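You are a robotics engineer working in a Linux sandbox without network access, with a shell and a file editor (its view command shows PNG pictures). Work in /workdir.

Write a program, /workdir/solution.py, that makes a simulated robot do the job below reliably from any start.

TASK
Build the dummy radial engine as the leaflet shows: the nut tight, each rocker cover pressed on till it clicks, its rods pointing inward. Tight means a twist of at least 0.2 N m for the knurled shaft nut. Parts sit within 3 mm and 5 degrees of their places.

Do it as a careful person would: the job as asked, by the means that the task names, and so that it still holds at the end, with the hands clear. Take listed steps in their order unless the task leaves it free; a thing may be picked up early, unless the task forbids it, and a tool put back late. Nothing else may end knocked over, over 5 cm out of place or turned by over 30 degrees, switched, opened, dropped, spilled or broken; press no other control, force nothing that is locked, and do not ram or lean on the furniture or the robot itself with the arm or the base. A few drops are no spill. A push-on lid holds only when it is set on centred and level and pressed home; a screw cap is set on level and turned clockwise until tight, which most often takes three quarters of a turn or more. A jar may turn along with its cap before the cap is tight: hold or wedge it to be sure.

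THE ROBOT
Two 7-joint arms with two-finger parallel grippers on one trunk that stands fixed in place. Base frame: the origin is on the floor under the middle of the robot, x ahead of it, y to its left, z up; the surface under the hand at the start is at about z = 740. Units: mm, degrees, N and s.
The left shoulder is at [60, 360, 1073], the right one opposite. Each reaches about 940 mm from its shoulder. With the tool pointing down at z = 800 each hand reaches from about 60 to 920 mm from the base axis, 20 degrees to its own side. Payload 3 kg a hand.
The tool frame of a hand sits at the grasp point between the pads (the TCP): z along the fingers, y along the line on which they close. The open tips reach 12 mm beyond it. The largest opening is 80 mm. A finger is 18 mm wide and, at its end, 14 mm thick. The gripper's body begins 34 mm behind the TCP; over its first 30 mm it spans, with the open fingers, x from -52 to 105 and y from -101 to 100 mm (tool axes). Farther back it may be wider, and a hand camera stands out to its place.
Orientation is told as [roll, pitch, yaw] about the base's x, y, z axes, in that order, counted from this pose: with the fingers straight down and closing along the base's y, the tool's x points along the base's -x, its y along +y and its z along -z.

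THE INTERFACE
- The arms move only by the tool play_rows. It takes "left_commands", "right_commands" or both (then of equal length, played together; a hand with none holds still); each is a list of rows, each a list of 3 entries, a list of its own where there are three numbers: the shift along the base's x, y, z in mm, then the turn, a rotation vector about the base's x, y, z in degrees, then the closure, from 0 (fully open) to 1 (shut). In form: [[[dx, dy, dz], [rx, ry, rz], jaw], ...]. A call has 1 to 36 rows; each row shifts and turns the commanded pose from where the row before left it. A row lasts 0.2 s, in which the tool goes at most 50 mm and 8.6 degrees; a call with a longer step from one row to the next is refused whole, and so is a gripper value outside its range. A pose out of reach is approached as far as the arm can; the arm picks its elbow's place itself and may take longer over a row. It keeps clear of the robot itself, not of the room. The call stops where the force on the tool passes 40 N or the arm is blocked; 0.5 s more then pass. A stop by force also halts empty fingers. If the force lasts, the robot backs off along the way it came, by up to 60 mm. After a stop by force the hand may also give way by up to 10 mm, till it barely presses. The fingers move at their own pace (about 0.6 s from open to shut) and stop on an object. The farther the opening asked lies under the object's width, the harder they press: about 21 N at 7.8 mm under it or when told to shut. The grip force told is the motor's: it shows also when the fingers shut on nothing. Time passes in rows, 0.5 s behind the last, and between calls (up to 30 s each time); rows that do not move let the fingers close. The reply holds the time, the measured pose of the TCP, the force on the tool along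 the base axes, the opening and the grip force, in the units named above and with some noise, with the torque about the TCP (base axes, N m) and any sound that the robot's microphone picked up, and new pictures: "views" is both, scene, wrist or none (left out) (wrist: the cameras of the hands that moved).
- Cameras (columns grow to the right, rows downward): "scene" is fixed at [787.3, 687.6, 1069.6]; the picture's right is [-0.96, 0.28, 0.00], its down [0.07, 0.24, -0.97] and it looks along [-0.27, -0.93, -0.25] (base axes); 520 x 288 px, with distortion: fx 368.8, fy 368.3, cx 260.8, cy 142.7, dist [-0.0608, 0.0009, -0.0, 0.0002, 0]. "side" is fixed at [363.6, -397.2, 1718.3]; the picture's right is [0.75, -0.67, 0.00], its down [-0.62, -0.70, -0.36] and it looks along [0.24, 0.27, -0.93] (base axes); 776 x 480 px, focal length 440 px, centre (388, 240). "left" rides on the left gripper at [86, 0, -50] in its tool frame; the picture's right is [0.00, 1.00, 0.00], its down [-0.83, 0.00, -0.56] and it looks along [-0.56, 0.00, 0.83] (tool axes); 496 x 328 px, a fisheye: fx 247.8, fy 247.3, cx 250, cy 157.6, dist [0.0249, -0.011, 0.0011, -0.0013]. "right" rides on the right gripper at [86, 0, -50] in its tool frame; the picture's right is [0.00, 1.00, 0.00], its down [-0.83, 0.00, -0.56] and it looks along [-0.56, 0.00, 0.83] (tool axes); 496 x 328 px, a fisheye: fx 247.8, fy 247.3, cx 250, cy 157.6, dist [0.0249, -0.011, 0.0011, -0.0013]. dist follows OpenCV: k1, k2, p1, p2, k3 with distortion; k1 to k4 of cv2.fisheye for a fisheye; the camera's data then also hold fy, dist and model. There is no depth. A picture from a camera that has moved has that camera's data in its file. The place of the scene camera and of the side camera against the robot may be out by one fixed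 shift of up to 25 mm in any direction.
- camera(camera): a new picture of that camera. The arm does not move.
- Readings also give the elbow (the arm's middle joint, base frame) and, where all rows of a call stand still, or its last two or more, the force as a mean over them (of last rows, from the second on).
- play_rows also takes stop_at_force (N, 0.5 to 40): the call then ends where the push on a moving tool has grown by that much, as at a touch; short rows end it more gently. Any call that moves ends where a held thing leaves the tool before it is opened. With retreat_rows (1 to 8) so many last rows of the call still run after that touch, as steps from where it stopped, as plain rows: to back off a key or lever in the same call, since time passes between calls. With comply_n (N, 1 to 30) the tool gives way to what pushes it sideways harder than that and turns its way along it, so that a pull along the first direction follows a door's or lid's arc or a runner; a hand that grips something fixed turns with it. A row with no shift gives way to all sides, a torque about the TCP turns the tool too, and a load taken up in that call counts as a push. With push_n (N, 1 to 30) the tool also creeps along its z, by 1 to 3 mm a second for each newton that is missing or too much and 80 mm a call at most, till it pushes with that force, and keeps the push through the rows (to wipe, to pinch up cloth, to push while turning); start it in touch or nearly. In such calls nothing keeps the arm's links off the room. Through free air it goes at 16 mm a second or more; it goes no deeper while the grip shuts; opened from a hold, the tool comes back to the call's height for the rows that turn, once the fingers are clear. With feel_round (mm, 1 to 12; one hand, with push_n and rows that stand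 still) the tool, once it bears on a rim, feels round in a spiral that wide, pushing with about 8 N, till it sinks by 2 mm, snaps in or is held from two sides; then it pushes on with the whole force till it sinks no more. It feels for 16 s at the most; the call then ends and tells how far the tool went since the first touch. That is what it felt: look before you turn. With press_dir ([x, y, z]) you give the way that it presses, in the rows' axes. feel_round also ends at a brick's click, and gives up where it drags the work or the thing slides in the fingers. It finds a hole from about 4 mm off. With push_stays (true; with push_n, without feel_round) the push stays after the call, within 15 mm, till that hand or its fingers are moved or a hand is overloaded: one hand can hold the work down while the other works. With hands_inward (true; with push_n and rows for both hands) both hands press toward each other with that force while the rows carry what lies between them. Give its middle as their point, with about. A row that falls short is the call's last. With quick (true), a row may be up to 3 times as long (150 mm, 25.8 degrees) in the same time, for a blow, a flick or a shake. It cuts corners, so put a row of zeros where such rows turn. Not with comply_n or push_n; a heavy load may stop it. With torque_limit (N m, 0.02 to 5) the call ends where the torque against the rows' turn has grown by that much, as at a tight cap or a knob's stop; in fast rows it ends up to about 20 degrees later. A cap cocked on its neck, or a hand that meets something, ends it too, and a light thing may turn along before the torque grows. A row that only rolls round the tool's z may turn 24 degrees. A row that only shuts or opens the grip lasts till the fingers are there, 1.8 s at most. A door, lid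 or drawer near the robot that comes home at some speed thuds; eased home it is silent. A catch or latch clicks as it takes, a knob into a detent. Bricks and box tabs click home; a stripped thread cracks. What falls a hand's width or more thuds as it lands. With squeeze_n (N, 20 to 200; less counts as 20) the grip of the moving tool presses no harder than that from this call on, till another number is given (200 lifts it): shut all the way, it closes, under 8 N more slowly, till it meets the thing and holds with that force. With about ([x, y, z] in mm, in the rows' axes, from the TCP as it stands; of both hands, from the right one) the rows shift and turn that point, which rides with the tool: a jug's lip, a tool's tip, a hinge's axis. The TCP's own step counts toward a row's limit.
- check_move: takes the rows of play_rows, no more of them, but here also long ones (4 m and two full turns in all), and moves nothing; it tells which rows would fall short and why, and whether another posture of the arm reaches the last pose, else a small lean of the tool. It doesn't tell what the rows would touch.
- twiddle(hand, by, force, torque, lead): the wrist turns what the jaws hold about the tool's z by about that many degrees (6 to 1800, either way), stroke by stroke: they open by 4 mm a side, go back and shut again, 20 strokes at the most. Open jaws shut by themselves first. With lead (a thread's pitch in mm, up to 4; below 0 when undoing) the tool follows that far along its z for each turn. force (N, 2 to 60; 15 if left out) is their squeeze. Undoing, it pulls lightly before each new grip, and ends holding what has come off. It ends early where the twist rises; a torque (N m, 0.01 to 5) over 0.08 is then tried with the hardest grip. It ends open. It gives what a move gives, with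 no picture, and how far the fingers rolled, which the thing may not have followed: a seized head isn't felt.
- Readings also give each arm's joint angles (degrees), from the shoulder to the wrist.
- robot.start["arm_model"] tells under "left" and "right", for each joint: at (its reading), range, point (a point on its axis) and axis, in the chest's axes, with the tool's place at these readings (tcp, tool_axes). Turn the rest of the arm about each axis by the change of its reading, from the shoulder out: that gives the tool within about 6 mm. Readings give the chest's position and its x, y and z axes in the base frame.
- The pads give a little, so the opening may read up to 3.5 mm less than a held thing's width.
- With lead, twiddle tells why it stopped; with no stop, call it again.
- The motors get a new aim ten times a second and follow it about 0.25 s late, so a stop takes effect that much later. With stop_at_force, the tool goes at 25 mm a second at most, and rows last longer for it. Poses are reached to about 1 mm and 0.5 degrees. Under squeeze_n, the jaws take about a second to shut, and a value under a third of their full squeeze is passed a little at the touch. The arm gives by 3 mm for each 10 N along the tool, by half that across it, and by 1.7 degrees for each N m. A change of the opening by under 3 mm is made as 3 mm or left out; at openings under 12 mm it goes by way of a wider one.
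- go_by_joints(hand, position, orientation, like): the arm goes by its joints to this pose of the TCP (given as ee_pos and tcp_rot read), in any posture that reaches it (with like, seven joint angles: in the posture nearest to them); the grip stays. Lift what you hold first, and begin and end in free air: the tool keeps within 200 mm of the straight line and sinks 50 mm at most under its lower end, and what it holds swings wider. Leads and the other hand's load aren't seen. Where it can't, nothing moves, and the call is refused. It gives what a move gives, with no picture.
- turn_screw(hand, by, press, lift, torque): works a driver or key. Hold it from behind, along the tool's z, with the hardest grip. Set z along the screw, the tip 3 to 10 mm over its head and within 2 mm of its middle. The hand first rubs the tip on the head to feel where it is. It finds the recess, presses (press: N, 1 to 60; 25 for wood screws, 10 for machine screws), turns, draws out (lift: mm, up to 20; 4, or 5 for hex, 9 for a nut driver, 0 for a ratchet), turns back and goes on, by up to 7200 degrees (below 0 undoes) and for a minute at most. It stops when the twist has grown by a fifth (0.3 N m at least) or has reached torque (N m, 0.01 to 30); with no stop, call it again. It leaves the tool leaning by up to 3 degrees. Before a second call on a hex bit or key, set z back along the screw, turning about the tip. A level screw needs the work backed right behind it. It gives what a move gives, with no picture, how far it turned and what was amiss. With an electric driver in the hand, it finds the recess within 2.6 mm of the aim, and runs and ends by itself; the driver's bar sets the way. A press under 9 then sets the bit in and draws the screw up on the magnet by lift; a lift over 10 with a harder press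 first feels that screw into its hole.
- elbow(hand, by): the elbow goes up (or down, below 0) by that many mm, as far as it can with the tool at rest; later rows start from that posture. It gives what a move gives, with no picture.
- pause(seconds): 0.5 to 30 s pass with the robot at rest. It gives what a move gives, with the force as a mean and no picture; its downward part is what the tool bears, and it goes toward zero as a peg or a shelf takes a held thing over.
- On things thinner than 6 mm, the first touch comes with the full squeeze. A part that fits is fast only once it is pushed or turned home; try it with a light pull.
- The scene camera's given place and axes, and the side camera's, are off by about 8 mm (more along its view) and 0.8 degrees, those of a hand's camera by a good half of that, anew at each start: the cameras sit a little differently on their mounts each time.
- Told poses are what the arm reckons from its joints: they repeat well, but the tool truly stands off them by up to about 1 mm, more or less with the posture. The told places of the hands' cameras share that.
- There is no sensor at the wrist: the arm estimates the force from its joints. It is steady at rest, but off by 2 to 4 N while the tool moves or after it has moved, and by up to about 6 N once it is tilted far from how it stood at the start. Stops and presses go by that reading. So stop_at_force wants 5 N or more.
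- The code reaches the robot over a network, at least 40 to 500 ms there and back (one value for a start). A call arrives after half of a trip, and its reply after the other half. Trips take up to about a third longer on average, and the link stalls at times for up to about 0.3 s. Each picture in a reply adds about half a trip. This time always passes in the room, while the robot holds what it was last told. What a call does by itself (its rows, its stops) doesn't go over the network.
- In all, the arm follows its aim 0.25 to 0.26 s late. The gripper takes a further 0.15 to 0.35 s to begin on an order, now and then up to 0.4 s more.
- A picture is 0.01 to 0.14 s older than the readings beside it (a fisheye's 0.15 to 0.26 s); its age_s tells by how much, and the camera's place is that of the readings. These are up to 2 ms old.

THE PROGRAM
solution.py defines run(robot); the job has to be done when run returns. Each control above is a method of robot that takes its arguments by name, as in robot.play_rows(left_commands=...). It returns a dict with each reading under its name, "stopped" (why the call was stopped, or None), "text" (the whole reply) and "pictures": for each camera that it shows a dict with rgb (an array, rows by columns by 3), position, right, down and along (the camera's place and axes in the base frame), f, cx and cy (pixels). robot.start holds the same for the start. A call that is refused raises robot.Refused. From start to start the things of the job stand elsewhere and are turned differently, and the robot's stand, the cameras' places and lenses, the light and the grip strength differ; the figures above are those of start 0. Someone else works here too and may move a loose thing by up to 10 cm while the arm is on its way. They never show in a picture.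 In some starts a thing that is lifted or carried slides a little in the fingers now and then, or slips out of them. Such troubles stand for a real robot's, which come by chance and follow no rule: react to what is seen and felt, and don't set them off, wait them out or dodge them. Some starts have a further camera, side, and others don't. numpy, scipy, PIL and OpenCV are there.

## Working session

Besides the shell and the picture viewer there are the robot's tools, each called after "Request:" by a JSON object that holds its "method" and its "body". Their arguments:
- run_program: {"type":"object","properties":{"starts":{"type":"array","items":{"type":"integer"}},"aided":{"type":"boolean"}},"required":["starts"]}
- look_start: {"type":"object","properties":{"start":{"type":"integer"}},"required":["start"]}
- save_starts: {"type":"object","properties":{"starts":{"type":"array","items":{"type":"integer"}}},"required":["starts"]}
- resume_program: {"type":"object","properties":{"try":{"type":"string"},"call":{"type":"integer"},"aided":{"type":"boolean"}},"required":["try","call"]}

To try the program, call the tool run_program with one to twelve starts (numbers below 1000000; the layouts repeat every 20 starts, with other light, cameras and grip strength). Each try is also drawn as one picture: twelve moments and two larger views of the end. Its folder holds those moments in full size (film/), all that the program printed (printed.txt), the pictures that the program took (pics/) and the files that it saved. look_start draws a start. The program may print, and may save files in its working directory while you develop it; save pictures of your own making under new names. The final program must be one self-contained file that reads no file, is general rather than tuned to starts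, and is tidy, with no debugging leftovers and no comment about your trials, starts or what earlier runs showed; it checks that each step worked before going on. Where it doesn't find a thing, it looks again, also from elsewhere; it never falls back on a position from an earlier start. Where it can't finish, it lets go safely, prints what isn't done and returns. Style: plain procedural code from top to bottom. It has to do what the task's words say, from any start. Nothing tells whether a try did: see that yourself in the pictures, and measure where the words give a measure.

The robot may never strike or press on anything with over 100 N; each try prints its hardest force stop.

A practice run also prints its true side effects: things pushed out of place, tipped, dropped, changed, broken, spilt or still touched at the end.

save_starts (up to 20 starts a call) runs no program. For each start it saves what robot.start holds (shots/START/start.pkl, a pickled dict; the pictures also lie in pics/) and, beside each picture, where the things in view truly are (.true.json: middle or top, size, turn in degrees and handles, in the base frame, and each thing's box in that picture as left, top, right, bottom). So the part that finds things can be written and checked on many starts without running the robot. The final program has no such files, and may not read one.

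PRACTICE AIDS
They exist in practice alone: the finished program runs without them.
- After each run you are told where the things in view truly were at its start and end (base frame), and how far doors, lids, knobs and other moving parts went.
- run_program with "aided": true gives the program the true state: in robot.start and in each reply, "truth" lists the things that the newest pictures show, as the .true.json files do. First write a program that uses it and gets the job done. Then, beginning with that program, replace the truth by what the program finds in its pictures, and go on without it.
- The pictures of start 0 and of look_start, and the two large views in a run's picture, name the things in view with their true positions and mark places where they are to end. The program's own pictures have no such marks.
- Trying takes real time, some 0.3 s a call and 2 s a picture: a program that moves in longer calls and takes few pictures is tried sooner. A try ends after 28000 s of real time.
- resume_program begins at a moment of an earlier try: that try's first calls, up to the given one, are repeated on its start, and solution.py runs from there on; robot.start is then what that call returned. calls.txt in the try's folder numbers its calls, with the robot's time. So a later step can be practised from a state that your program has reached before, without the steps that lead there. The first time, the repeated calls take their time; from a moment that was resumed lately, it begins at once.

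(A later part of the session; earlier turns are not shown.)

View /workdir/runs/038_start173/film.png

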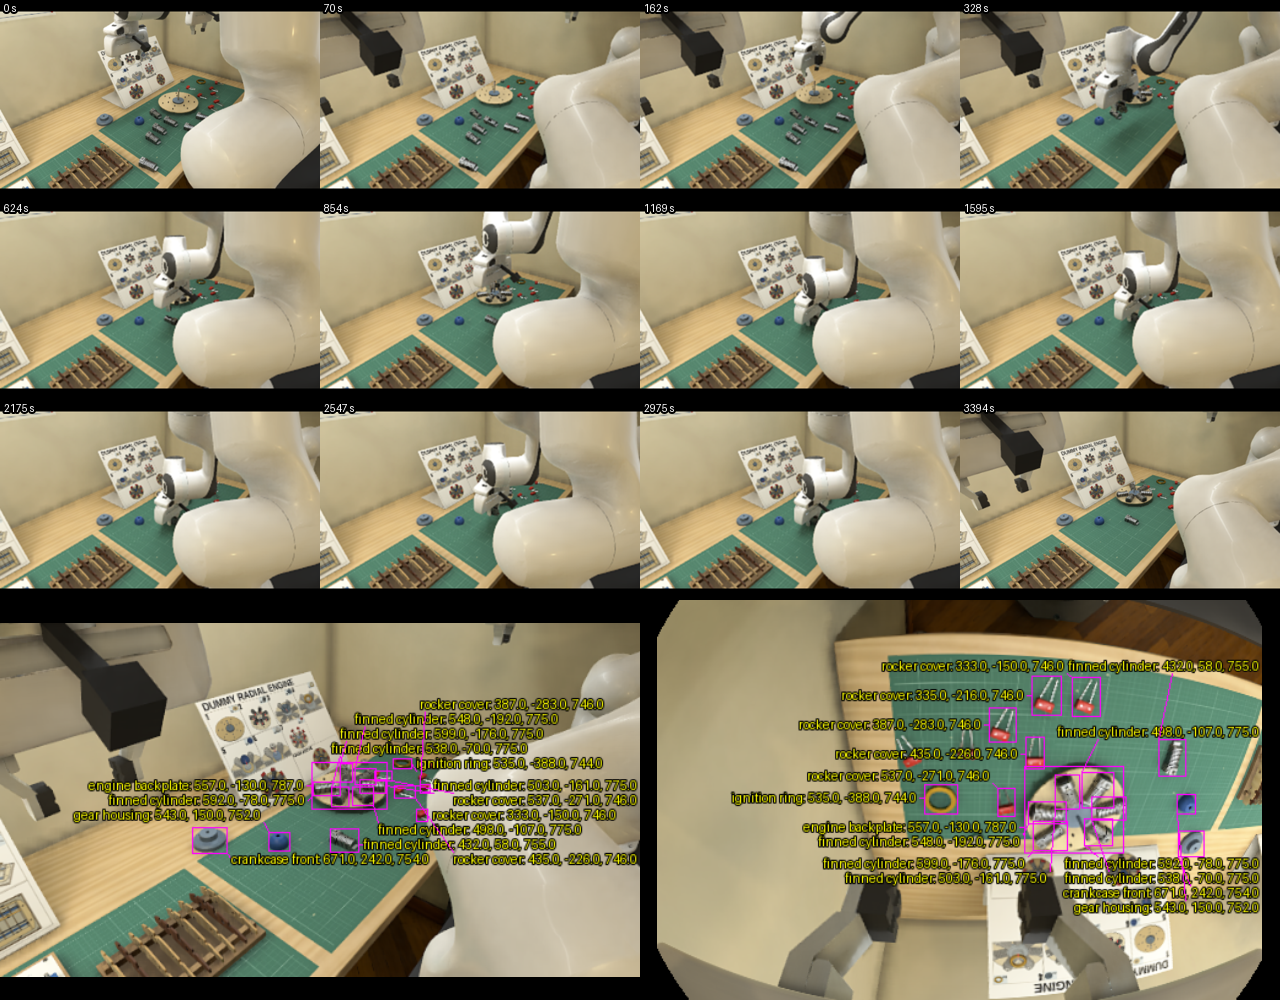

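```bash
cd /workdir; cat src/a.py
```

```text
"""Builds the dummy radial engine with the two hand cameras.

Poses are 4x4 matrices in the base frame (mm, degrees). A hand's pose is the identity where its fingers point
straight down and close along y; its camera then lies toward -x. A part's origin is on its underside.
"""
from itertools import chain

import cv2
import numpy as np
from scipy.ndimage import gaussian_filter
from scipy.optimize import least_squares
from scipy.spatial import ConvexHull
from scipy.spatial.transform import Rotation

HANDS = ("left", "right")
TABLE = 740.0
CRUISE = TABLE + 175
DECK = 20.0
SHAFT_TOP = 94.0
NUT_DOWN = 80.0
TIGHT = 0.2
PALM = 34.0
SLOT = 360 / 7
SPARE_OPENING = 14.0
STIFFNESS = 2.1
MOST_SETBACKS = 7
JOINT_MARGINS = (10, 10, 10, 5, 10, 10, 10)
EASY_POSTURE = np.array([20.0, 0, 0, 135, 0, 45, 20])
PARKING = {1: (300, 540, TABLE + 400), -1: (300, -350, TABLE + 400)}


class Record:
    """A plain bundle of named values."""

    def __init__(self, **values):
        self.__dict__.update(values)


class Mishap(Exception):
    """A step did not go as planned; the bench has to be looked over again."""


# Geometry

def pose(x=0.0, y=0.0, z=0.0, yaw=0.0, pitch=0.0, roll=0.0):
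    m = np.eye(4)
    m[:3, :3] = Rotation.from_euler("xyz", [roll, pitch, yaw], degrees=True).as_matrix()
    m[:3, 3] = x, y, z
    return m


def nudge(step):
    """The pose made of a shift and a rotation vector."""
    m = np.eye(4)
    m[:3, :3] = cv2.Rodrigues(np.radians(np.asarray(step[3:], float)))[0]
    m[:3, 3] = step[:3]
    return m


def inv(m):
    return np.linalg.inv(m)


def apply(m, points):
    return np.asarray(points, float) @ m[:3, :3].T + m[:3, 3]


def between(a, b):
    """The shift and the rotation vector, in base axes, that lead from pose a to pose b."""
    return np.r_[b[:3, 3] - a[:3, 3], Rotation.from_matrix(b[:3, :3] @ a[:3, :3].T).as_rotvec(degrees=True)]


def apart(a, b):
    return np.linalg.norm(a[:3, 3] - b[:3, 3])


def alike(a, b, tolerance):
    return np.abs(between(a, b)).max() < tolerance


def yaw_of(m):
    return np.degrees(np.arctan2(m[1, 0], m[0, 0]))


def tilt_of(m):
    return np.degrees(np.arccos(np.clip(m[2, 2], -1, 1)))


def raised(m, height):
    return pose(z=height) @ m


def at_height(m, z):
    return raised(m, z - m[2, 3])


def lattice(*axes):
    return np.stack(np.meshgrid(*axes, indexing="ij"), -1).reshape(-1, len(axes))


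def box(x0, x1, y0, y1, z0, z1):
    return np.array([[x, y, z] for x in (x0, x1) for y in (y0, y1) for z in (z0, z1)], float)


def lathe(profile, x=0.0, y=0.0):
    n = int(np.clip(2 * max(r for r, _ in profile), 12, 64))
    a = np.arange(n) * 2 * np.pi / n
    grow = 2 / (1 + np.cos(np.pi / n))
    return np.vstack([np.c_[x + grow * r * np.cos(a), y + grow * r * np.sin(a), np.full(n, z)] for r, z in profile])


def arch(x0, x1, half, z0, z1, z2):
    a = np.radians([0, 30, 60, 90])
    side = [(half, z0)] + list(zip(half * np.cos(a), z1 + (z2 - z1) * np.sin(a)))
    return np.array([[x, s * y, z] for x in (x0, x1) for s in (-1, 1) for y, z in side])


def rounded(points, radius):
    ball = [pose(yaw=a, pitch=b)[:3, 0] for a in range(0, 360, 30) for b in range(-90, 91, 30)]
    return (np.asarray(points, float)[:, None] + radius * np.array(ball)).reshape(-1, 3)


def model(pieces, **facts):
    """Edge samples and faces of a body made of convex pieces, each given as (corner points, weight of its edges)."""
    rows, solids = [], []
    for index, (points, weight) in enumerate(pieces):
        points = np.unique(np.round(points, 6), axis=0)
        hull = ConvexHull(points)
        faces = hull.equations
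        solids.append(np.unique(np.round(faces, 4), axis=0))
        for i, (corners, neighbours) in enumerate(zip(hull.simplices, hull.neighbors)):
            for k, j in enumerate(neighbours):
                if j > i and faces[i, :3] @ faces[j, :3] < 0.9999:
                    a, b = points[np.delete(corners, k)]
                    length = np.linalg.norm(b - a)
                    count = int(length / 2.5) + 1
                    for s in (np.arange(count) + 0.5) / count:
                        rows.append([*(a + s * (b - a)), *(b - a) / length, *faces[i, :3], *faces[j, :3],
                                     weight * length / count, index])
    rows = np.array(rows)
    cloud = rows[np.unique(np.round(rows[:, :3] / 3), axis=0, return_index=True)[1], :3]
    return Record(point=rows[:, :3], tangent=rows[:, 3:6], left=rows[:, 6:9], right=rows[:, 9:12], weight=rows[:, 12],
                  owner=rows[:, 13].astype(int), solids=solids, cloud=cloud, **facts)


def joined(members, keyed=True):
    """One model of several (model, pose) pairs that hide each other."""
    first = np.cumsum([0] + [len(part.solids) for part, _ in members])
    whole = {name: np.vstack([getattr(part, name) @ at[:3, :3].T for part, at in members])
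             for name in ("tangent", "left", "right")}
    whole.update({name: np.vstack([apply(at, getattr(part, name)) for part, at in members])
                  for name in ("point", "cloud")})
    return Record(weight=np.concatenate([part.weight for part, _ in members]),
                  owner=np.concatenate([part.owner + k for (part, _), k in zip(members, first)]),
                  solids=[faces @ inv(at) for part, at in members for faces in part.solids], keyed=keyed, **whole)


def circle(z, radius=4.15, x=0.0):
    return lathe([(radius, z), (radius, z + 0.05)], x)


def hold(x, low, width, yaw=0.0, pitch=0.0, cost=0.0):
    """A way to take a part: the pads over its point x, the fingertips at the height low, width between them."""
    lean = np.radians(abs(pitch))
    grasp = pose(x, 0, low + 6 * np.cos(lean) + 9 * np.sin(lean), yaw) @ pose(pitch=pitch) @ pose(z=6)
    return Record(grasp=grasp, width=width, opening=width + SPARE_OPENING, cost=cost + abs(pitch) / 5)


def keyed_holds(x, low, width):
    return [hold(x, low + rise, width, yaw, pitch, cost=rise + (yaw == 0))
            for yaw, pitch, rise in ((180, 0, 0), (180, 0, 3), (180, 12, 0), (0, 15, 0), (0, 15, 3), (0, 32, -1))]


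# The kit. core: points inside a part's coloured body; middle: where its colour or bore shows from above; seats: its
# places on the plate; entry: how far above its seat it meets its pegs, stud, boss or shaft; holds: the ways to carry
# it to its seat; keyed: whether its turn about the upright matters; sure: the least quality of a fit that counts.

SPOKES = [pose(yaw=k * SLOT) for k in range(7)]
RIM = model([(circle(DECK, 100), 0.5)], keyed=False)
HUB = model(
    [(lathe([(29, DECK), (29, 28)]), 0.5), (lathe([(4, 28), (4, SHAFT_TOP)]), 0.5)]
    + [(apply(spoke, lathe([(2, DECK), (2, DECK + 6)], r)), 3) for spoke in SPOKES for r in (52, 80)], colour="grey")
PLATE = joined([(RIM, np.eye(4)), (HUB, np.eye(4))])
CYLINDER = model(
    [(arch(-49.2, 8.7, 10.9, 0, 8.8, 19), 1), (box(-57, -49.2, -8.7, 8.7, 0.5, 7.7), 2),
     (np.vstack([box(-7.2, 6.8, -8.9, 8.9, 18.7, 23.6), box(-6.7, 6.3, -8.4, 8.4, 18.7, 24.1)]), 2),
     (np.vstack([box(-3, 3, -3, 3, 24.1, 29.1), box(-2, 2, -2, 2, 24.1, 30.1)]), 1.5),
     (circle(-0.1, 2.3, -35), 2), (circle(-0.1, 2.3, -7), 2)]
    + [(arch(3.8 * i - 49.2, 3.8 * i - 47.3, 14, 0.6, 11.3, 22.2), 1 if i == 0 else 0.05) for i in range(10)]
    + [(arch(3.8 * i - 49.2, 3.8 * i - 47.3, 15.9, 0.6, 12.9, 23.7), 1 if i == 14 else 0.05) for i in range(10, 15)],
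    name="cylinder", colour="grey", core=np.vstack([box(-45, 5, -8, 8, 3, 16), box(-28, -12, -9, 9, 3, 16)]),
    middle=(-21, 0, 14), seats=[spoke @ pose(87, 0, DECK) for spoke in SPOKES], entry=6,
    holds=keyed_holds(-21, 4, 28), keyed=True, sure=0.45)
CRANKCASE = model(
    [(lathe([(37, 0), (37, 9), (33, 14)]), 1), (lathe([(20, 14), (20, 27), (19, 28)]), 1),
     (circle(28), 6), (circle(-0.1), 6)],
    name="crankcase front", colour="grey", core=np.vstack([lathe([(33, 4)])[::6], lathe([(16, 22)])[::6]]),
    middle=(0, 0, 28), seats=[pose(z=28)], entry=66, holds=[hold(0, 16.5, 40)], keyed=False, sure=0.55)
RING = model(
    [(lathe([(29.5, 0), (29.5, 8), (28.6, 9)]), 1), (circle(9, 20.45), 2)],
    name="ignition ring", colour="yellow", core=lathe([(25, 3), (25, 6)])[::7],
    middle=(0, 0, 6), seats=[pose(z=42)], entry=14, holds=[hold(0, 2, 59)], keyed=False, sure=0.55)
HOUSING = model(
    [(lathe([(22, 0), (22, 4), (21, 10), (18.5, 16.5), (15.8, 21), (13.1, 24)]), 1),
     (circle(24), 4), (circle(-0.1), 4)],
    name="gear housing", colour="blue", core=lathe([(18, 3), (11, 20)])[::5],
    middle=(0, 0, 12), seats=[pose(z=56)], entry=38, holds=[hold(0, 2, 44)], keyed=False, sure=0.6)
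NUT = model(
    [(lathe([(13.3, 0), (13.3, 13.1), (12.5, 14)]), 1), (circle(14), 3), (circle(-0.1), 3)],
    name="shaft nut", colour="grey", core=lathe([(10, 2), (10, 12)])[::3],
    middle=(0, 0, 14), seats=[pose(z=87)], entry=7, holds=[hold(0, 2.5, 26.5)], keyed=False, sure=0.65)
COVER = model(
    [(rounded(box(-6, 6, -13, 13, 2, 10), 2), 1), (box(-3.2, 3.2, -3.2, 3.2, -0.1, -0.05), 2)]
    + [(lathe([(1.55, 12), (1.55, 12.7)], 0, y), 3) for y in (-8, 8)]
    + [(rounded([[-8, 9.3 * side, 2.5], [-43.5, 5.2 * side, 2.5]], 1.35), 0.4) for side in (-1, 1)],
    name="rocker cover", colour="red", core=box(-5, 5, -12, 12, 3, 9),
    middle=(0, 0, 7), seats=[spoke @ pose(87, 0, DECK + 24.3) for spoke in SPOKES], entry=4,
    holds=keyed_holds(0, 2, 30) + [hold(0, 5.5, 16, yaw, cost=6) for yaw in (90, 270)], keyed=True, sure=0.6)
KIT = (CYLINDER, CRANKCASE, RING, HOUSING, NUT, COVER)


def hand_boxes(opening):
    """The gripper as boxes (x0, x1, y0, y1, z0, z1) in the hand's frame."""
    half = opening / 2
    return np.array([(-9, 9, half, half + 14, -12, 10), (-9, 9, -half - 14, -half, -12, 10),
                     (-10, 10, half, half + 30, 10, PALM), (-10, 10, -half - 30, -half, 10, PALM),
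                     (-32, 32, -104, 104, PALM, 100), (25, 52, -20, 20, PALM, 100), (-105, -32, -15, 15, PALM, 70),
                     (-50, 50, -50, 50, 100, 260)])


# Pictures and model fitting

def project(view, points):
    c = (np.asarray(points, float) - view.camera[:3, 3]) @ view.camera[:3, :3]
    r = np.maximum(np.hypot(c[..., 0], c[..., 1]), 1e-9)
    angle = np.arctan2(r, c[..., 2])
    scale = angle * np.polyval(view.lens, np.minimum(angle * angle, 3.0)) / r
    return view.centre + view.focal * c[..., :2] * scale[..., None]


def on_level(view, uv, z):
    """Where the rays of these pixels meet the height z."""
    xy = (np.asarray(uv, float) - view.centre) / view.focal
    angle = bent = np.maximum(np.linalg.norm(xy, axis=-1, keepdims=True), 1e-9)
    for _ in range(5):
        angle = bent / np.polyval(view.lens, angle * angle)
    ray = np.concatenate([xy * np.sin(angle) / bent, np.cos(angle)], -1) @ view.camera[:3, :3].T
    return view.camera[:3, 3] + ray * (z - view.camera[2, 3]) / np.minimum(ray[..., 2:], -1e-3)


def sample(image, uv):
    flat = np.asarray(uv, np.float32).reshape(-1, 2)
    padded = np.zeros((len(flat) // 1024 * 1024 + 1024, 2), np.float32)
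    padded[:len(flat)] = flat
    out = cv2.remap(image, padded.reshape(-1, 1024, 2), None, cv2.INTER_LINEAR)
    return out.reshape(len(padded), -1)[:len(flat)].reshape(uv.shape[:-1] + image.shape[2:])


def vivid(colours):
    return 2 * colours - colours.mean(-1, keepdims=True)


def disc(size):
    return cv2.getStructuringElement(cv2.MORPH_ELLIPSE, (size, size))


def blank_out(view, points, mask):
    """Clears the hull of these points in a mask of the view; what is cleared in view.free is left out of all fits."""
    hull = cv2.convexHull(np.round(project(view, points)).astype(np.int32))
    cv2.fillConvexPoly(mask, hull, 0)
    cv2.polylines(mask, [hull], True, 0, 3)


def make_view(picture, hand, tool, opening, mount):
    told = np.eye(4)
    told[:3] = np.array([picture["right"], picture["down"], picture["along"], picture["position"]]).T
    soft = cv2.GaussianBlur(picture["rgb"].astype(np.float32), (0, 0), 0.7) + 25
    tone = vivid(np.log(soft))
    gx, gy = cv2.Sobel(tone, cv2.CV_32F, 1, 0, scale=1 / 8), cv2.Sobel(tone, cv2.CV_32F, 0, 1, scale=1 / 8)
    xx, xy, yy = (gx * gx).sum(2), (gx * gy).sum(2), (gy * gy).sum(2)
    view = Record(
        hand=hand, tool=tool, told=told, camera=told @ mount, lens=[*picture["dist"][::-1], 1.0],
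        centre=np.array([picture["cx"], picture["cy"]]), focal=np.array([picture["f"], picture["fy"]]), soft=soft,
        grain=np.dstack([xx - yy, 2 * xy]) / (xx + yy + 0.08 ** 2)[..., None], free=np.zeros(xx.shape, np.float32))
    cv2.circle(view.free, np.round(view.centre).astype(int), int(1.1 * picture["f"]), 1, -1)
    cv2.rectangle(view.free, (0, 0), (xx.shape[1] - 1, xx.shape[0] - 1), 0, 5)
    half = opening / 2
    for side in (-1, 1):
        tip = box(-9, 9, half + 1, half + 14, -12, 6)
        link = np.vstack([box(-9, 9, half + 4, half + 16, 4, 6), box(-9, 9, half + 10, half + 32, 28, PALM)])
        for piece in (tip, link, box(-26, 0, 0, 50, PALM, 60), box(-26, 0, 50, 104, PALM, 60)):
            blank_out(view, apply(tool, piece * [1, side, 1]), view.free)
    return view


def outline(part, eye):
    """Which edge samples of the part show from the eye (given in the part's frame)."""
    ray = eye - part.point
    ray /= np.linalg.norm(ray, axis=1, keepdims=True)
    left, right = (part.left * ray).sum(1) > 0, (part.right * ray).sum(1) > 0
    sharp = (part.left * part.right).sum(1) < 0.8
    keep = np.flatnonzero((left != right) | (left & right & sharp))
    for index, faces in enumerate(part.solids):
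        gap = (part.point[keep] + 0.3 * ray[keep]) @ faces[:, :3].T + faces[:, 3]
        rate = ray[keep] @ faces[:, :3].T
        reach = -gap / np.where(np.abs(rate) < 1e-9, 1e-9, rate)
        enter = np.where(rate <= -1e-9, reach, 0).max(1, initial=0)
        leave = np.where(rate > -1e-9, reach, np.inf).min(1, initial=np.inf)
        keep = keep[(enter >= leave) | (part.owner[keep] == index)]
    return keep


def seen_edges(view, part, place):
    """The part's edge samples in the view: points, pixel normals and weights, and the share that isn't covered."""
    keep = outline(part, apply(inv(place), view.camera[:3, 3]))
    points = part.point[keep]
    uv = project(view, apply(place, points))
    along = (project(view, apply(place, points + 0.05 * part.tangent[keep])) - uv) / 0.05
    size = np.maximum(np.linalg.norm(along, axis=1), 1e-6)
    weight, free = part.weight[keep] * size, sample(view.free, uv) > 0.9
    normal = along[:, ::-1] * [-1, 1] / size[:, None]
    return points[free], normal[free], weight[free], weight[free].sum() / max(weight.sum(), 1e-9)


def pixel_rates(view, place, points):
    uv = project(view, apply(place, points))
    return uv, np.stack([(project(view, apply(place @ nudge(0.01 * e), points)) - uv) / 0.01 for e in np.eye(6)], -1)


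def doubled(normal):
    """Directions with their angle doubled, so that opposite ones are alike."""
    return np.c_[normal[:, 0] ** 2 - normal[:, 1] ** 2, 2 * normal[:, 0] * normal[:, 1]]


def spread(weight, count):
    """So many indices, spread evenly by weight."""
    return np.searchsorted(np.cumsum(weight), np.arange(0.5, count) / count * weight.sum())


def search(view, part, place, span, pixels):
    """Tries a grid of poses, span (mm, degrees) to either side, for the best agreement of edge directions."""
    points, normal, weight, shown = seen_edges(view, part, place)
    if shown < 0.15:
        return place, 0.0
    chosen = spread(weight, 240)
    uv, rates = (a.astype(np.float32) for a in pixel_rates(view, place, points[chosen]))
    paces = pixels / np.maximum(np.sqrt((rates ** 2).sum(1).mean(0)), 0.05)
    axes = [np.linspace(-s, s, 2 * int(np.ceil(s / pace)) + 1) for s, pace in zip(span, paces)]
    grid = lattice(*axes).astype(np.float32)
    expected = doubled(normal[chosen]).ravel().astype(np.float32)
    score = np.concatenate([
        sample(view.grain, uv + (chunk @ rates.reshape(-1, 6).T).reshape(len(chunk), -1, 2)).reshape(len(chunk), -1)
        @ expected for chunk in np.array_split(grid, len(grid) // 2000 + 1)])
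    return place @ nudge(grid[score.argmax()]), score.max() / len(chosen)


def edge_offsets(view, uv, normal, width):
    """How far along its normal each sample's nearest edge lies (pixels), and how clear that edge is (0 to 1)."""
    s = np.arange(-width - 0.75, width + 0.8, 0.25)
    profile = sample(view.soft, uv[:, None] + s[:, None] * normal[:, None])
    profile = vivid(profile / np.maximum(profile.mean(1, keepdims=True), 1))
    slope = np.linalg.norm(profile[:, 4:] - profile[:, :-4], axis=-1)
    before, here, after, s = slope[:, :-2], slope[:, 1:-1], slope[:, 2:], s[3:-3]
    merit = np.where((here >= before) & (here > after) & (here > 0.035), np.sqrt(here) / (1 + (s / width) ** 2), 0)
    peak = np.arange(len(uv)), merit.argmax(1)
    shift = (before - after)[peak] / np.minimum(2 * (before - 2 * here + after)[peak], -1e-9)
    return s[peak[1]] + 0.25 * np.clip(shift, -1, 1), np.where(merit[peak] > 0, here[peak] / (here[peak] + 0.1), 0)


def match_edges(view, edges, place, width):
    """For each edge sample: its rates along its normal, its offset, strength and weight, and whether it agrees."""
    points, normal, weight, _ = edges
    uv, rates = pixel_rates(view, place, points)
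    offset, strength = edge_offsets(view, uv, normal, width)
    grain = sample(view.grain, uv)
    parallel = (grain * doubled(normal)).sum(1) > 0.5 * np.linalg.norm(grain, axis=1)
    return np.einsum("nk,nkj->nj", normal, rates), offset, strength, weight, parallel & (np.abs(offset) < 0.9)


def refine(views, part, place, expected, slack):
    """Pulls the part's edges onto the pictures'; slack is the likely error of the expected pose on its six axes.

    Returns the pose and the share of the edges that agree with the pictures.
    """
    seen = [(view, edges) for view in views for edges in [seen_edges(view, part, place)] if edges[3] >= 0.15]
    if not seen:
        return place, 0.0
    moved = between(np.eye(4), inv(expected) @ place) / np.where(slack > 0, slack, np.inf)
    for width in (2.5, 2.0, 1.5, 1.5, 1.5):
        matches = [match_edges(view, edges, place, width) for view, edges in seen]
        rates, offset, strength, weight, agrees = map(np.concatenate, zip(*matches))
        rates, trust = rates * slack, weight * strength / (1 + (offset / (0.4 * width)) ** 2)
        step = np.linalg.solve(np.eye(6) + rates.T @ (rates * trust[:, None]), rates.T @ (offset * trust) - moved)
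        place, moved = place @ nudge(step * slack), moved + step
    return place, weight @ (np.minimum(2 * strength, 1) * agrees) / weight.sum()


def best_fit(fits):
    """The (pose, quality) pair with the highest quality."""
    return max(fits, key=lambda found: found[1])


def fit(view, part, place, span, slack=None):
    """The part's pose within span (x, y, z, roll, pitch, yaw in its own axes) of place, and the fit's quality.

    With slack, the likely error of place on these axes, it keeps to place in what the view leaves open.
    """
    axes = np.array([1, 1, 1, 1, 1, part.keyed], float)
    span = axes * span
    turns = np.linspace(-span[5], span[5], 2 * max(int(np.ceil(span[5] / 12)), 1) + 1)[1::2]
    tries = [search(view, part, place @ pose(yaw=turn), np.minimum(span, [99] * 5 + [12]), 1.8) for turn in turns]
    best = search(view, part, best_fit(tries)[0], np.minimum(span, 2), 0.9)[0]
    return refine([view], part, best, *((best, np.minimum(span, 2)) if slack is None else (place, axes * slack)))


def fit_lying(view, part, place, span):
    """Like fit, but with span in level axes about the part's middle, however the part lies."""
    middle = pose(*apply(place, part.middle))
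    lie = inv(middle) @ place
    found, quality = fit(view, joined([(part, lie)], part.keyed or 10 < tilt_of(place) < 170), middle, span)
    return found @ lie, quality


# Reading the bench

CELL = 2.0
GRID = np.dstack(np.meshgrid(np.arange(150, 1000, CELL), np.arange(-750, 750, CELL), [TABLE], indexing="ij"))
MAT_TINT = (-0.38, 0.2)


def tints(view):
    """Per pixel: log(red / green), log(green / blue) and log(green), with the colour cast taken out by the mat."""
    red, green, blue = cv2.split(np.log(cv2.GaussianBlur(view.soft, (0, 0), 0.7) - 20))
    tint = np.dstack([red - green, green - blue, green])
    mat = (tint[..., 0] < -0.2) & (tint[..., 1] > 0) & (view.free > 0)
    if mat.sum() > 2000:
        tint[..., :2] += np.float32(MAT_TINT - np.median(tint[mat][:, :2], axis=0))
    return tint


def overhead(views, items=()):
    """The tints of the table top on GRID, each cell from the nearest camera that sees it past the items, else NaN."""
    top, nearest = np.full(GRID.shape, np.nan, np.float32), np.full(GRID.shape[:2], np.inf)
    for view in views:
        clear = cv2.erode(view.free, disc(25), borderValue=1)
        for item in items:
            blank_out(view, apply(item.place, item.part.cloud), clear)
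        uv, distance = project(view, GRID), np.linalg.norm(GRID - view.camera[:3, 3], axis=-1)
        better = (sample(clear, uv) > 0.99) & (distance < nearest)
        top[better], nearest[better] = sample(tints(view), uv[better]), distance[better]
    return top


def patches(mask, close=1, clean=1):
    """The connected patches of a mask as arrays of (row, column), the largest first."""
    mask = cv2.morphologyEx(mask.astype(np.uint8), cv2.MORPH_CLOSE, disc(close))
    count, labels = cv2.connectedComponents(cv2.morphologyEx(mask, cv2.MORPH_OPEN, disc(clean)))
    cells = np.argwhere(labels)
    owner = labels[labels > 0]
    return sorted((cells[owner == i] for i in range(1, count)), key=len, reverse=True)


def is_green(top):
    return (top[..., 0] < -0.22) & (top[..., 1] > 0.05)


def find_mat(top):
    """The corners (x, y) of the cutting mat, front right and back left; a green patch far left is the neighbour's."""
    pieces = [GRID[tuple(patch.T)][:, :2] for patch in patches(is_green(top), 3, 5) if len(patch) * CELL ** 2 > 1e4]
    pieces = [piece for piece in pieces if piece[:, 1].min() < 150]
    if not pieces:
        raise RuntimeError("the cutting mat is not in sight")
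    return np.percentile(np.vstack(pieces), [0.2, 99.8], axis=0)


def within(corners):
    return ((GRID[..., :2] > corners[0]) & (GRID[..., :2] < corners[1])).all(-1)


def find_wall(top, mat):
    """The y of the wall, from the dark seam at the table's right end."""
    strip = np.ma.masked_invalid(top[(GRID[:, 0, 0] > mat[0, 0]) & (GRID[:, 0, 0] < mat[1, 0]), :, 2])
    depth = np.ma.median(np.minimum(strip[:, :-16], strip[:, 16:]) - strip[:, 8:-8], axis=0).filled(0)
    y = GRID[0, 8:-8, 1]
    return y[np.argmax(depth * (y < mat[0, 1] - 25) * (y > mat[0, 1] - 250))] + 4


def find_leaflet(top, mat):
    """Points on the leaflet, which leans back behind the mat."""
    pale = (top[..., 0] + top[..., 1] < 0.42) & (top[..., 0] > -0.1) & within([mat[1] - (60, 800), mat[1] + (150, -60)])
    pale = cv2.morphologyEx(pale.astype(np.uint8), cv2.MORPH_OPEN, disc(7)) > 0
    foot, y = GRID[1:][pale[1:] & ~pale[:-1]][:, :2].T
    if len(y) < 50:
        return np.zeros((0, 3))
    lines = [(slope, offset) for slope in np.arange(-0.5, 0.5, 0.01) for offset in (foot - slope * y)[::10]]
    slope, offset = max(lines, key=lambda line: (np.abs(foot - line[0] * y - line[1]) < 4).sum())
    along = np.sort(y[np.abs(foot - slope * y - offset) < 10])
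    along = max(np.split(along, np.flatnonzero(np.diff(along) > 30) + 1), key=len)
    across, up = np.meshgrid(np.arange(along[0] - 10, along[-1] + 15, 8), np.arange(0, 270, 8))
    back = up * np.tan(np.radians(30))
    return np.stack([offset + slope * across + back, across - slope * back, TABLE + up], -1).reshape(-1, 3)


def find_clutter(top, mat):
    """Points over whatever stands on the neighbour's mat."""
    beside = within([(mat[0, 0] + 15, mat[1, 1] + 36), mat[1] + (-15, 200)])
    things = patches(beside & ~is_green(top) & np.isfinite(top[..., 0]), 1, 21)
    cells = np.vstack([np.zeros((0, 2), int)] + things)
    return GRID[tuple(cells[(cells % 2 == 0).all(1)].T)] + (0, 0, 48)


def colours(view):
    """Masks of the pixels that have the parts' colours, and of those in a small dark hole."""
    warm, yellow, light = cv2.split(tints(view))
    hole = cv2.erode(light, cv2.circle(np.zeros((13, 13), np.uint8), (6, 6), 6, 1)) - light > 0.2
    bluest = cv2.erode(yellow, disc(13))
    return {"red": (warm > 0.6) & (yellow < 0.6), "yellow": (yellow > 0.72) & (warm < 0.55), "blue": yellow < -0.1,
            "grey": (warm > -0.2) & (warm + yellow < 0.33),
            "hole": hole, "blue hole": hole & (bluest < 0), "grey hole": hole & (bluest < 0.12)}


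def hints(view, engine):
    """(part, pose) pairs where a patch of the picture has that part's colour or bore and about its size.

    On the engine's plate only the nut counts, which mirrors the plate and so can't be found there by its colour.
    """
    masks = colours(view)
    cues = ((COVER, "red", 3, 3, 250, 1300), (RING, "yellow", 3, 1, 500, 2800), (HOUSING, "blue", 3, 5, 600, 3000),
            (HOUSING, "blue hole", 1, 1, 3, 100), (CYLINDER, "grey", 3, 9, 700, 4000),
            (CRANKCASE, "grey hole", 1, 1, 3, 100), (NUT, "hole", 1, 1, 3, 100))
    for part, cue, close, clean, least, most in cues:
        for patch in patches(masks[cue] & (view.free > 0), close, clean):
            pixels = patch.mean(0)[::-1] + [(0, 0), (1, 0), (0, 1)]
            for floor, nearest, farthest in [(TABLE, 105, np.inf)] + [(TABLE + DECK, 55, 102)] * (part is NUT):
                spot, right, down = on_level(view, pixels, floor + part.middle[2])
                if (least < len(patch) * np.linalg.norm(np.cross(right - spot, down - spot)) < most
                        and nearest < np.hypot(*(spot - engine[:3, 3])[:2]) < farthest):
                    yield part, pose(*spot - part.middle)


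def find_parts(views, wanted, engine):
    """Those of the wanted parts that these views show standing upright."""
    leads = [(view, part, place) for view in views for part, place in hints(view, engine) if part in wanted]
    found, tried = [], []
    for view, part, place in sorted(leads, key=lambda lead: apart(lead[0].camera, lead[2])):
        if apart(view.camera, place) > 440 or sum(other is part and apart(at, place) < 15 for other, at in tried) >= 3:
            continue
        tried.append((part, place))
        place, quality = fit_lying(view, part, place, (9, 9, 0, 0, 0, 180))
        if quality > part.sure and seen_edges(view, part, place)[3] > 0.7:
            found.append(Record(part=part, place=place, quality=quality))
    kept = []
    for item in sorted(found, key=lambda item: (item.part is NUT, -item.quality)):
        if (all(np.hypot(*(centre_of(item) - centre_of(other))[:2]) > 24 for other in kept)
                and sum(other.part is item.part for other in kept) < wanted.count(item.part)):
            kept.append(item)
    return kept


def find_engine(views, mat, engine):
    """The pose of the engine, which is the widest thing on the mat, and the fit's quality."""
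    top = overhead(views)
    covered = within(mat) & np.isfinite(top[..., 0]) & ~is_green(top)
    width = cv2.distanceTransform(covered.astype(np.uint8), cv2.DIST_L2, 5)
    seed = pose(*GRID[np.unravel_index(width.argmax(), width.shape)])
    views = sorted(views, key=lambda view: -seen_edges(view, RIM, seed)[3] / apart(view.camera, seed))[:2]
    rims = [fit(view, RIM, seed, (30, 30, 18, 0, 0, 0))[0] for view in views]
    place, quality = best_fit(fit(view, engine, rim, (3, 3, 0, 0, 0, 180), (2, 2, 2, 0, 0, 2))
                              for view, rim in zip(views, rims))
    return at_height(place, TABLE), quality


def centre_of(item):
    return apply(item.place, item.part.middle)
```

```bash
cd /workdir; sed -n 1833,1875p runs/038_start173/log.txt | cut -c1-200; grep -n "ROOM\|SAY" runs/038_start173/log.txt | cut -c1-220; cat wrap.txt | head -120
```

```text
#1329 2303.3 r2 [435.0, 57.8, 755.4] [0.0, -0.1, -179.6] op 27.4 44.4 F [1.6, -0.2, 3.0] T 0.34  
   carry 125.0
#1330 2305.3 r5 [433.8, 57.5, 864.0] [0.0, -0.1, -179.7] op 27.4 45.0 F [-0.1, 0.5, 2.6] T 0.14  
#1331 2307.8 rJ [545.6, -195.2, 865.3] [-0.1, -0.2, 81.8] op 27.4 44.7 F [-1.9, 0.3, 2.9] T 0.06   [12, 14, 6, 135, -3, 31, -61]
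#1332 2309.2 r4 [545.5, -195.0, 865.2] [-0.1, -0.1, 82.0] op 27.4 45.1 F [-1.9, 0.3, 2.9] T 0.05 PIC 
   fit cylinder q 0.67 [-0.14 -0.53  1.33  0.23 -0.45 -0.15] at [ 542.1  -215.56  850.5 ] -98.1
   fit cylinder q 0.67 [ 0.65 -0.68  1.87  0.05 -0.73 -0.3 ] at [ 541.84 -216.32  851.03] -98.3
   fit engine q 0.63 [-0.47  0.53 -0.34 -0.1  -0.09 -0.12] at [ 556.06 -129.4   739.66] -98.5
#1333 2311.2 r4 [547.0, -195.1, 808.7] [0.2, -0.5, 81.5] op 27.4 45.0 F [-1.0, 0.0, 2.7] T 0.24  
#1334 2313.0 r12 [547.1, -195.1, 804.2] [0.3, -0.5, 81.5] op 27.6 44.6 F [0.8, 0.8, 1.2] T 0.18  STOP stopped in row 6 (right hand): the force on the tool changed by as much as was asked; the commande
SAY Looking again: something is in the way of the cylinder
   carry 400.0
#1335 2316.3 rJ [300.0, -350.0, 1139.9] [0.3, 0.1, 0.0] op 27.6 45.3 F [1.0, 0.6, 1.0] T 0.06   [2, -61, 0, 156, 0, 85, 2]
#1336 2318.9 lJ [373.6, 199.6, 953.6] [0.0, 20.0, 0.0] op 79.6 0.1 F [-0.4, -1.3, -2.0] T -0.03   [24, -13, 0, 150, 9, 62, 18]
#1337 2320.3 l4 [373.7, 199.5, 953.7] [0.1, 20.0, 0.0] op 79.6 0.1 F [-0.8, -1.7, -2.0] T -0.06 PIC 
#1338 2322.1 lJ [588.4, 200.4, 968.6] [-0.1, 8.3, -0.2] op 79.6 0.1 F [-0.8, -1.9, 0.4] T 0.07   [19, 12, -3, 118, 4, 58, 14]
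#1339 2323.5 l4 [588.0, 200.3, 968.5] [-0.1, 8.2, -0.2] op 79.6 0.0 F [-1.0, -2.4, 0.3] T -0.03 PIC 
#1340 2325.6 lJ [588.6, 20.8, 968.3] [-0.1, 7.9, 0.0] op 79.6 0.1 F [-0.7, -1.5, -1.3] T -0.04   [31, 23, 1, 101, 4, 63, 29]
#1341 2327.8 l4 [588.2, 20.1, 968.1] [-0.1, 7.9, 0.0] op 79.6 0.0 F [-0.4, -1.4, -1.0] T 0.05 PIC 
#1342 2329.6 lJ [373.3, 19.6, 953.7] [-0.1, 20.0, -0.1] op 79.6 0.1 F [1.6, -1.8, -0.9] T 0.0   [35, 3, 8, 132, 15, 61, 34]
#1343 2331.0 l4 [373.9, 19.8, 953.4] [0.0, 20.1, -0.1] op 79.6 0.0 F [1.4, -1.6, -0.9] T -0.02 PIC 
#1344 2334.2 lJ [300.0, 539.8, 1139.7] [0.0, -0.1, -0.2] op 79.6 0.1 F [0.3, -1.9, -1.6] T 0.06   [-38, -48, 0, 150, 0, 78, -38]
   carry 213.60163663469712
#1345 2336.2 rJ [374.1, -360.3, 953.9] [-0.1, 19.9, 0.0] op 27.6 45.1 F [-0.1, 1.1, 2.6] T 0.32   [1, -19, -1, 155, -1, 64, 0]
#1346 2337.6 r4 [373.9, -360.2, 953.9] [-0.1, 19.9, 0.1] op 27.6 45.4 F [0.0, 1.1, 2.6] T 0.35 PIC 
   carry 228.51770988035582
#1347 2339.5 rJ [588.4, -360.0, 968.7] [0.1, 8.1, 0.2] op 27.6 44.9 F [-0.5, 0.8, 1.2] T 0.1   [1, 8, -1, 123, 0, 57, 0]
#1348 2340.9 r4 [588.1, -360.1, 968.6] [0.1, 8.2, 0.2] op 27.6 45.0 F [-0.4, 0.5, 2.0] T 0.13 PIC 
   carry 228.51770988035582
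#1349 2342.4 rJ [588.1, -199.4, 968.5] [-0.1, 7.9, 0.0] op 27.6 44.1 F [0.6, -0.1, 1.4] T 0.1   [17, 12, 0, 118, 3, 58, 15]
#1350 2343.8 r4 [588.0, -199.6, 968.5] [-0.1, 7.9, -0.1] op 27.6 45.1 F [0.5, 0.0, 1.2] T 0.08 PIC 
   carry 213.60163663469712
#1351 2345.8 rJ [373.6, -200.0, 953.2] [0.1, 20.1, 0.1] op 27.6 44.7 F [1.1, 0.6, 0.6] T 0.1   [24, -13, 0, 150, 9, 62, 18]
#1352 2347.2 r4 [373.5, -199.9, 953.7] [0.0, 20.1, 0.1] op 27.6 45.2 F [1.5, 0.6, 0.8] T 0.07 PIC 
ENGINE [ 557.41 -130.88] 4 0.6495162168785773
PARTS [('gea', 544, 149, 0, 1.0), ('ign', 534, -388, 0, 0.99), ('roc', 554, -266, 15, 0.99), ('roc', 404, -289, -19, 0.96), ('roc', 350, -154, -16, 0.96), ('roc', 353, -222, -18, 0.96), ('cra', 671, 2
FREE [430.    58.   755.59] [0. 0. 0.] tilt 1 fall 0
   carry 65.0
#1353 2358.4 rJ [430.2, 57.8, 804.5] [0.1, 0.1, 0.0] op 27.6 44.9 F [1.4, -0.9, 3.1] T 0.21   [48, 28, 0, 125, 0, 27, 48]
#1354 2359.4 r2 [429.9, 57.8, 775.7] [0.1, 0.1, 0.0] op 27.6 44.8 F [-0.4, -1.4, 1.1] T 0.24  
#1355 2361.2 r6 [430.4, 58.4, 756.5] [0.1, 0.0, 0.0] op 27.6 44.6 F [-0.4, -0.4, 4.2] T 0.11  
#1356 2362.6 r2 [429.9, 58.1, 756.1] [0.1, 0.0, 0.0] op 42.6 0.1 F [-0.1, -0.3, 2.0] T 0.03  
PLAN cylinder left hold [  0.   0. 180.] cost 8 w 28/42 tilt 0 from [409.14  58.53 740.  ] 180 RELAY
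26:ROOM [ 278. -456.  636.  304.] -540.0 671.76 448.0 1476
36:SAY Looking again: the plate is not where it was
61:ROOM [ 278. -454.  636.  302.] -540.0 670.7800000000001 448.0 1455
115:ROOM [ 280. -456.  636.  296.] -542.0 670.12 440.0 1487
561:SAY Looking again: a cylinder would not go on
978:SAY Looking again: a cylinder would not go on
1395:SAY Looking again: a cylinder would not go on
1806:SAY Looking again: a cylinder would not go on
1843:SAY Looking again: something is in the way of the cylinder
2266:SAY Looking again: a cylinder would not go on
2683:SAY Looking again: a cylinder would not go on
2684:SAY Stopping: too much went wrong
2687:SAY Not done: 1 x cylinder not mounted; 1 x crankcase front not mounted; 1 x ignition ring not mounted; 1 x gear housing not mounted; 1 x shaft nut not mounted; 7 x rocker cover not mounted; the nut is not tight


_run = run


def run(robot):
    import os, pickle, sys, time, traceback
    np.set_printoptions(linewidth=250, suppress=True, precision=2)
    offline = type(robot).__name__ == "Taped"
    log = sys.stdout if offline else open("log.txt", "w", buffering=1)
    tape = open(os.devnull if offline else "tape.pkl", "wb")
    old = REPLAY_HERE
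    G = globals()
    state = dict(n=0, quiet=0, job=None)

    def say(*a):
        print(*a, file=log)

    class Proxy:
        Refused = robot.Refused
        start = old[0][2] if old else robot.start

        def __getattr__(self, name):
            def call(**kw):
                state["n"] += 1
                n = state["n"]
                try:
                    r = old[n][2] if n < len(old) else getattr(robot, name)(**kw)
                except robot.Refused as x:
                    say("REFUSED", name, kw.get("position"), kw.get("orientation"), x)
                    state["n"] -= 1
                    raise
                pickle.dump((name, kw, r), tape); tape.flush()
                h = kw.get("hand") or ("left" if "left_commands" in kw else "right")
                heard = [l for l in r["text"].split("\n") if l.startswith("heard")]
                say(f"#{n} {r['clock']} {h[0]}{'J' if name[0] == 'g' else len(kw.get(h + '_commands', []))}", r[h + "_ee_pos"], r[h + "_tcp_rot"], "op", r[h + "_opening"],
                    r[h + "_grasp_force"], "F", r[h + "_force"], "T", r[h + "_wrist_torque"][2], "PIC" if r.get("pictures") else "", "STOP " + r["stopped"] if r["stopped"] else "", *heard,
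                    *([np.round(r[h + "_joint angles"]).astype(int).tolist()] if name[0] == "g" else []))
                return r
            return call
    pickle.dump(("start", {}, Proxy.start), tape)

    def patch(name, after, quiet=0):
        f = G[name]
        def g(*a, **k):
            state["quiet"] += quiet
            try:
                r = f(*a, **k)
            finally:
                state["quiet"] -= quiet
            after(r, *a, **k)
            return r
        G[name] = g

    def on_fit(r, view, part, place, span, slack=None):
        if not state["quiet"]:
            say("   fit", getattr(part, "name", "engine"), "q %.2f" % r[1], between(np.eye(4), inv(place) @ r[0]), "at", r[0][:3, 3], "%.1f" % yaw_of(r[0]))
            if offline:
                robot.fits.append((state["n"], view, part, r[0], r[1], view.free.copy()))
    patch("fit", on_fit)
    patch("fit_lying", on_fit, 1)
    patch("see_seated", lambda r, view, part, place: say("   SEATED", part.name, r if r is None else between(np.eye(4), inv(place) @ r)))
    patch("find_fallen", lambda r, views, part, known, spot: (say("FALLEN", part.name, "q %.2f" % r[1], "spot", spot, "at", apply(r[0], part.core.mean(0)), Rotation.from_matrix(r[0][:3, :3]).as_euler("xyz", True).round(), "tilt %.0f" % tilt_of(r[0])), offline and robot.fits.append((state["n"], views[0], part, r[0], r[1], views[0].free))))
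    patch("seek", lambda r, job, part, spot: say("SEEK", part.name, spot, r))
    patch("swing_ends", lambda r, job, arm, *a: arm.load and say("   carry", r[1][2, 3] - TABLE))
    patch("free_place", lambda r, job, arm: say("FREE", r[:3, 3], Rotation.from_matrix(r[:3, :3]).as_euler("xyz", True).round(), "tilt %.0f" % tilt_of(r @ arm.load.held), "fall %.0f" % (apply(r @ arm.load.held, arm.load.part.cloud)[:, 2].min() - TABLE)))
    patch("find_parts", lambda r, *a: say("PARTS", [(i.part.name[:3], *i.place[:2, 3].round().astype(int).tolist(), round(yaw_of(i.place)), round(float(i.quality), 2), *([round(tilt_of(i.place))] if tilt_of(i.place) > 1 else [])) for i in r]), 1)
    patch("find_engine", lambda r, *a: say("ENGINE", r[0][:2, 3], round(yaw_of(r[0])), r[1]), 1)
    patch("fit_mount", lambda r, *a: say("MOUNT", between(np.eye(4), r[0]), r[1][:2, 3], round(yaw_of(r[1]), 1), "misfit %.2f" % r[2]))
    patch("read_room", lambda r, job, views: say("ROOM", job.mat.ravel(), job.wall, job.leaflet_foot, np.ptp(job.leaflet[job.leaflet[:, 2] == TABLE, 1]) if len(job.leaflet) else None, len(job.clutter)))
    def on_plan(r, job, part, *a):
        if r:
            say("PLAN", r.item.part.name, r.arm.hand, "hold", r.item.part.holds.index(r.way) if r.seat is not None else Rotation.from_matrix((r.start @ r.way.grasp)[:3, :3]).as_euler("xyz", True).round(), "cost %.0f w %.0f/%.0f" % (r.way.cost, r.way.width, r.way.opening), "tilt %.0f" % tilt_of(r.start), "from", r.start[:3, 3], round(yaw_of(r.start)),
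                "seat %d" % round(yaw_of(r.seat) / SLOT) if r.seat is not None else "RELAY")
    patch("plan_mounting", on_plan)
    patch("plan_fetching", on_plan)
    patch("plan_dragging", lambda r, *a: say("DRAG", r and (r.arm.hand, r.start[:3, 3], Rotation.from_matrix(r.start[:3, :3]).as_euler("xyz", True).round(), r.end[:3, 3])))
    patch("set_mounted", lambda r, job, m: (state.update(job=job), say("MOUNTED", len(m))))
    patch("enter", lambda r, arm, part, goal: say("ENTER", part.name, r, "height %.1f" % (arm.tool[2, 3] - goal[2, 3]), "err", between(goal, arm.tool)[[0, 1, 5]]))
    def shout(*a):
        say("SAY", *a)
        if not offline:
            sys.stdout.write(f"#{state['n']} " + " ".join(map(str, a)) + "\n")
    G["print"] = lambda *a, **k: __import__("builtins").print(*a, **k) if k else shout(*a)
    t = time.process_time()
    try:
        _run(Proxy())
    except Exception:
        if offline:
            raise
        shout(traceback.format_exc()[-600:])
    say("END cpu %.0f" % (time.process_time() - t))
```

```bash
cd /workdir; export OMP_NUM_THREADS=1 OPENBLAS_NUM_THREADS=1; grep -n "^ENGINE" runs/038_start173/log.txt; grep -l "plate is not where\|engine is not where" runs/0[2-3]*/printed.txt | tr '\n' ' '; ls runs | grep -c "0[2-3]"; cat tplan.py; grep -n "STOP.*40 N\|STOP.*passed" runs/038_start174/log.txt | cut -c1-260
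```

```text
27:ENGINE [492.79 -81.18] -48 0.8436795428875923
62:ENGINE [ 554.02 -132.42] 4 0.8431525475328524
580:ENGINE [ 555.75 -129.95] 4 0.6261900216182996
997:ENGINE [ 555.93 -129.67] 4 0.6301483581605354
1414:ENGINE [ 556.34 -129.23] 4 0.7147829570586007
1825:ENGINE [ 555.47 -129.79] -98 0.6607525060875269
1867:ENGINE [ 557.41 -130.88] 4 0.6495162168785773
2285:ENGINE [ 555.99 -129.92] 4 0.6402597893093311
runs/021_start45/printed.txt runs/022_start45/printed.txt runs/023_start104/printed.txt runs/025_start120/printed.txt runs/025_start136/printed.txt runs/027_start135/printed.txt runs/028_start141/printed.txt runs/038_start173/printed.txt 78
from off import *
from multiprocessing import Pool
class R: pass
def newjob(d):
    r=R(); r.start=d['start']
    return Record(arms=[make_arm(r,h) for h in HANDS],mat=d['mat'],wall=d['wall'],leaflet=d['L'],clutter=d['C'],leaflet_foot=d['L'][:,0].min(),plate=d['E'],engine=PLATE,mounted=[],
                  loose=[Record(part=KIT[k],place=p) for k,p in d['K']],failed_grasps=[],begun=False,surveys=0)
def one(s):
    job=newjob(D[s]); t=time.time()
    out=f'{s} n{len(job.loose)} '; worst=99; carry=[]
    def leg(arm,goal):
        for a in job.arms:
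            if a is not arm and not a.parked: leg2(a,pose(*PARKING[a.side])); a.parked=True
        leg2(arm,goal); arm.parked=False
    def leg2(arm,goal):
        nonlocal worst
        q=posture(job,arm,goal); st=swing_ends(job,arm,goal,q)[1]; h=st[2,3] if st[2,3]>goal[2,3]+1 else 0
        if abs(st[1,3]-staging(job,goal)[1,3])>1: carry.append(9000+st[1,3]-job.wall)
        if arm.load: carry.append(h-TABLE)
        elif h>CRUISE: carry.append(-(h-TABLE))
        a=solve(arm,goal,q); arm.aim=goal
        if a is None: print("NOSOLVE",s,arm.hand,goal[:3,3],Rotation.from_matrix(goal[:3,:3]).as_euler("xyz",True),q); a=q
        arm.angles=a
    main.look_past_load=lambda job,arm,goal:goal
    out+=str([len(list(views_around(job,a,job.plate[:3,3]))) for a in job.arms])+str(len(survey_views(job)))
    for part in KIT:
        out+=' '+part.name[:3]+':'
        for n in range(20):
            if not open_seats(job,part): break
            try: p=plan_step(job,part)
            except Mishap: out+='STUCK'; break
            leg(p.arm,p.start@p.way.grasp); job.loose.remove(p.item)
            p.arm.load=Record(part=p.item.part,way=p.way,held=inv(p.way.grasp)); p.arm.opening=p.way.width
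            if p.seat is not None:
                leg(p.arm,job.plate@p.seat@p.way.grasp); p.arm.load=None
                p.arm.aim=raised(p.arm.aim,45)
                set_mounted(job,job.mounted+[(part,pose(z=80) if part is NUT else p.seat)])
                out+=p.arm.hand[0]+str(part.holds.index(p.way))
            else:
                tool=free_place(job,p.arm); p.item.place=at_height(tool@p.arm.load.held,TABLE); leg(p.arm,tool); p.arm.load=None; job.loose.append(p.item)
                out+=f'[{p.arm.hand[0]} c{p.way.cost:.0f} t{tilt_of(p.way.grasp):.0f} {p.start[1,3]-job.wall:.0f}]'
    return out+f' t{time.time()-t:.0f} carry{np.array(carry,int).tolist()}'
D=pickle.load(open('jobs.pkl','rb'))
if __name__=='__main__':
    with Pool(2) as p:
        for o in p.imap(one,range(20)): print(o,flush=True)
723:#490 1089.7 r14 [409.3, -215.0, 797.1] [0.1, 0.1, 71.0] op 29.1 35.6 F [-1.0, -0.4, 1.0] T 0.1  STOP stopped in row 4 (right hand): the force on the tool passed its limit at 40 N (the readings are from after the stop); the commanded pose is now the measure
```

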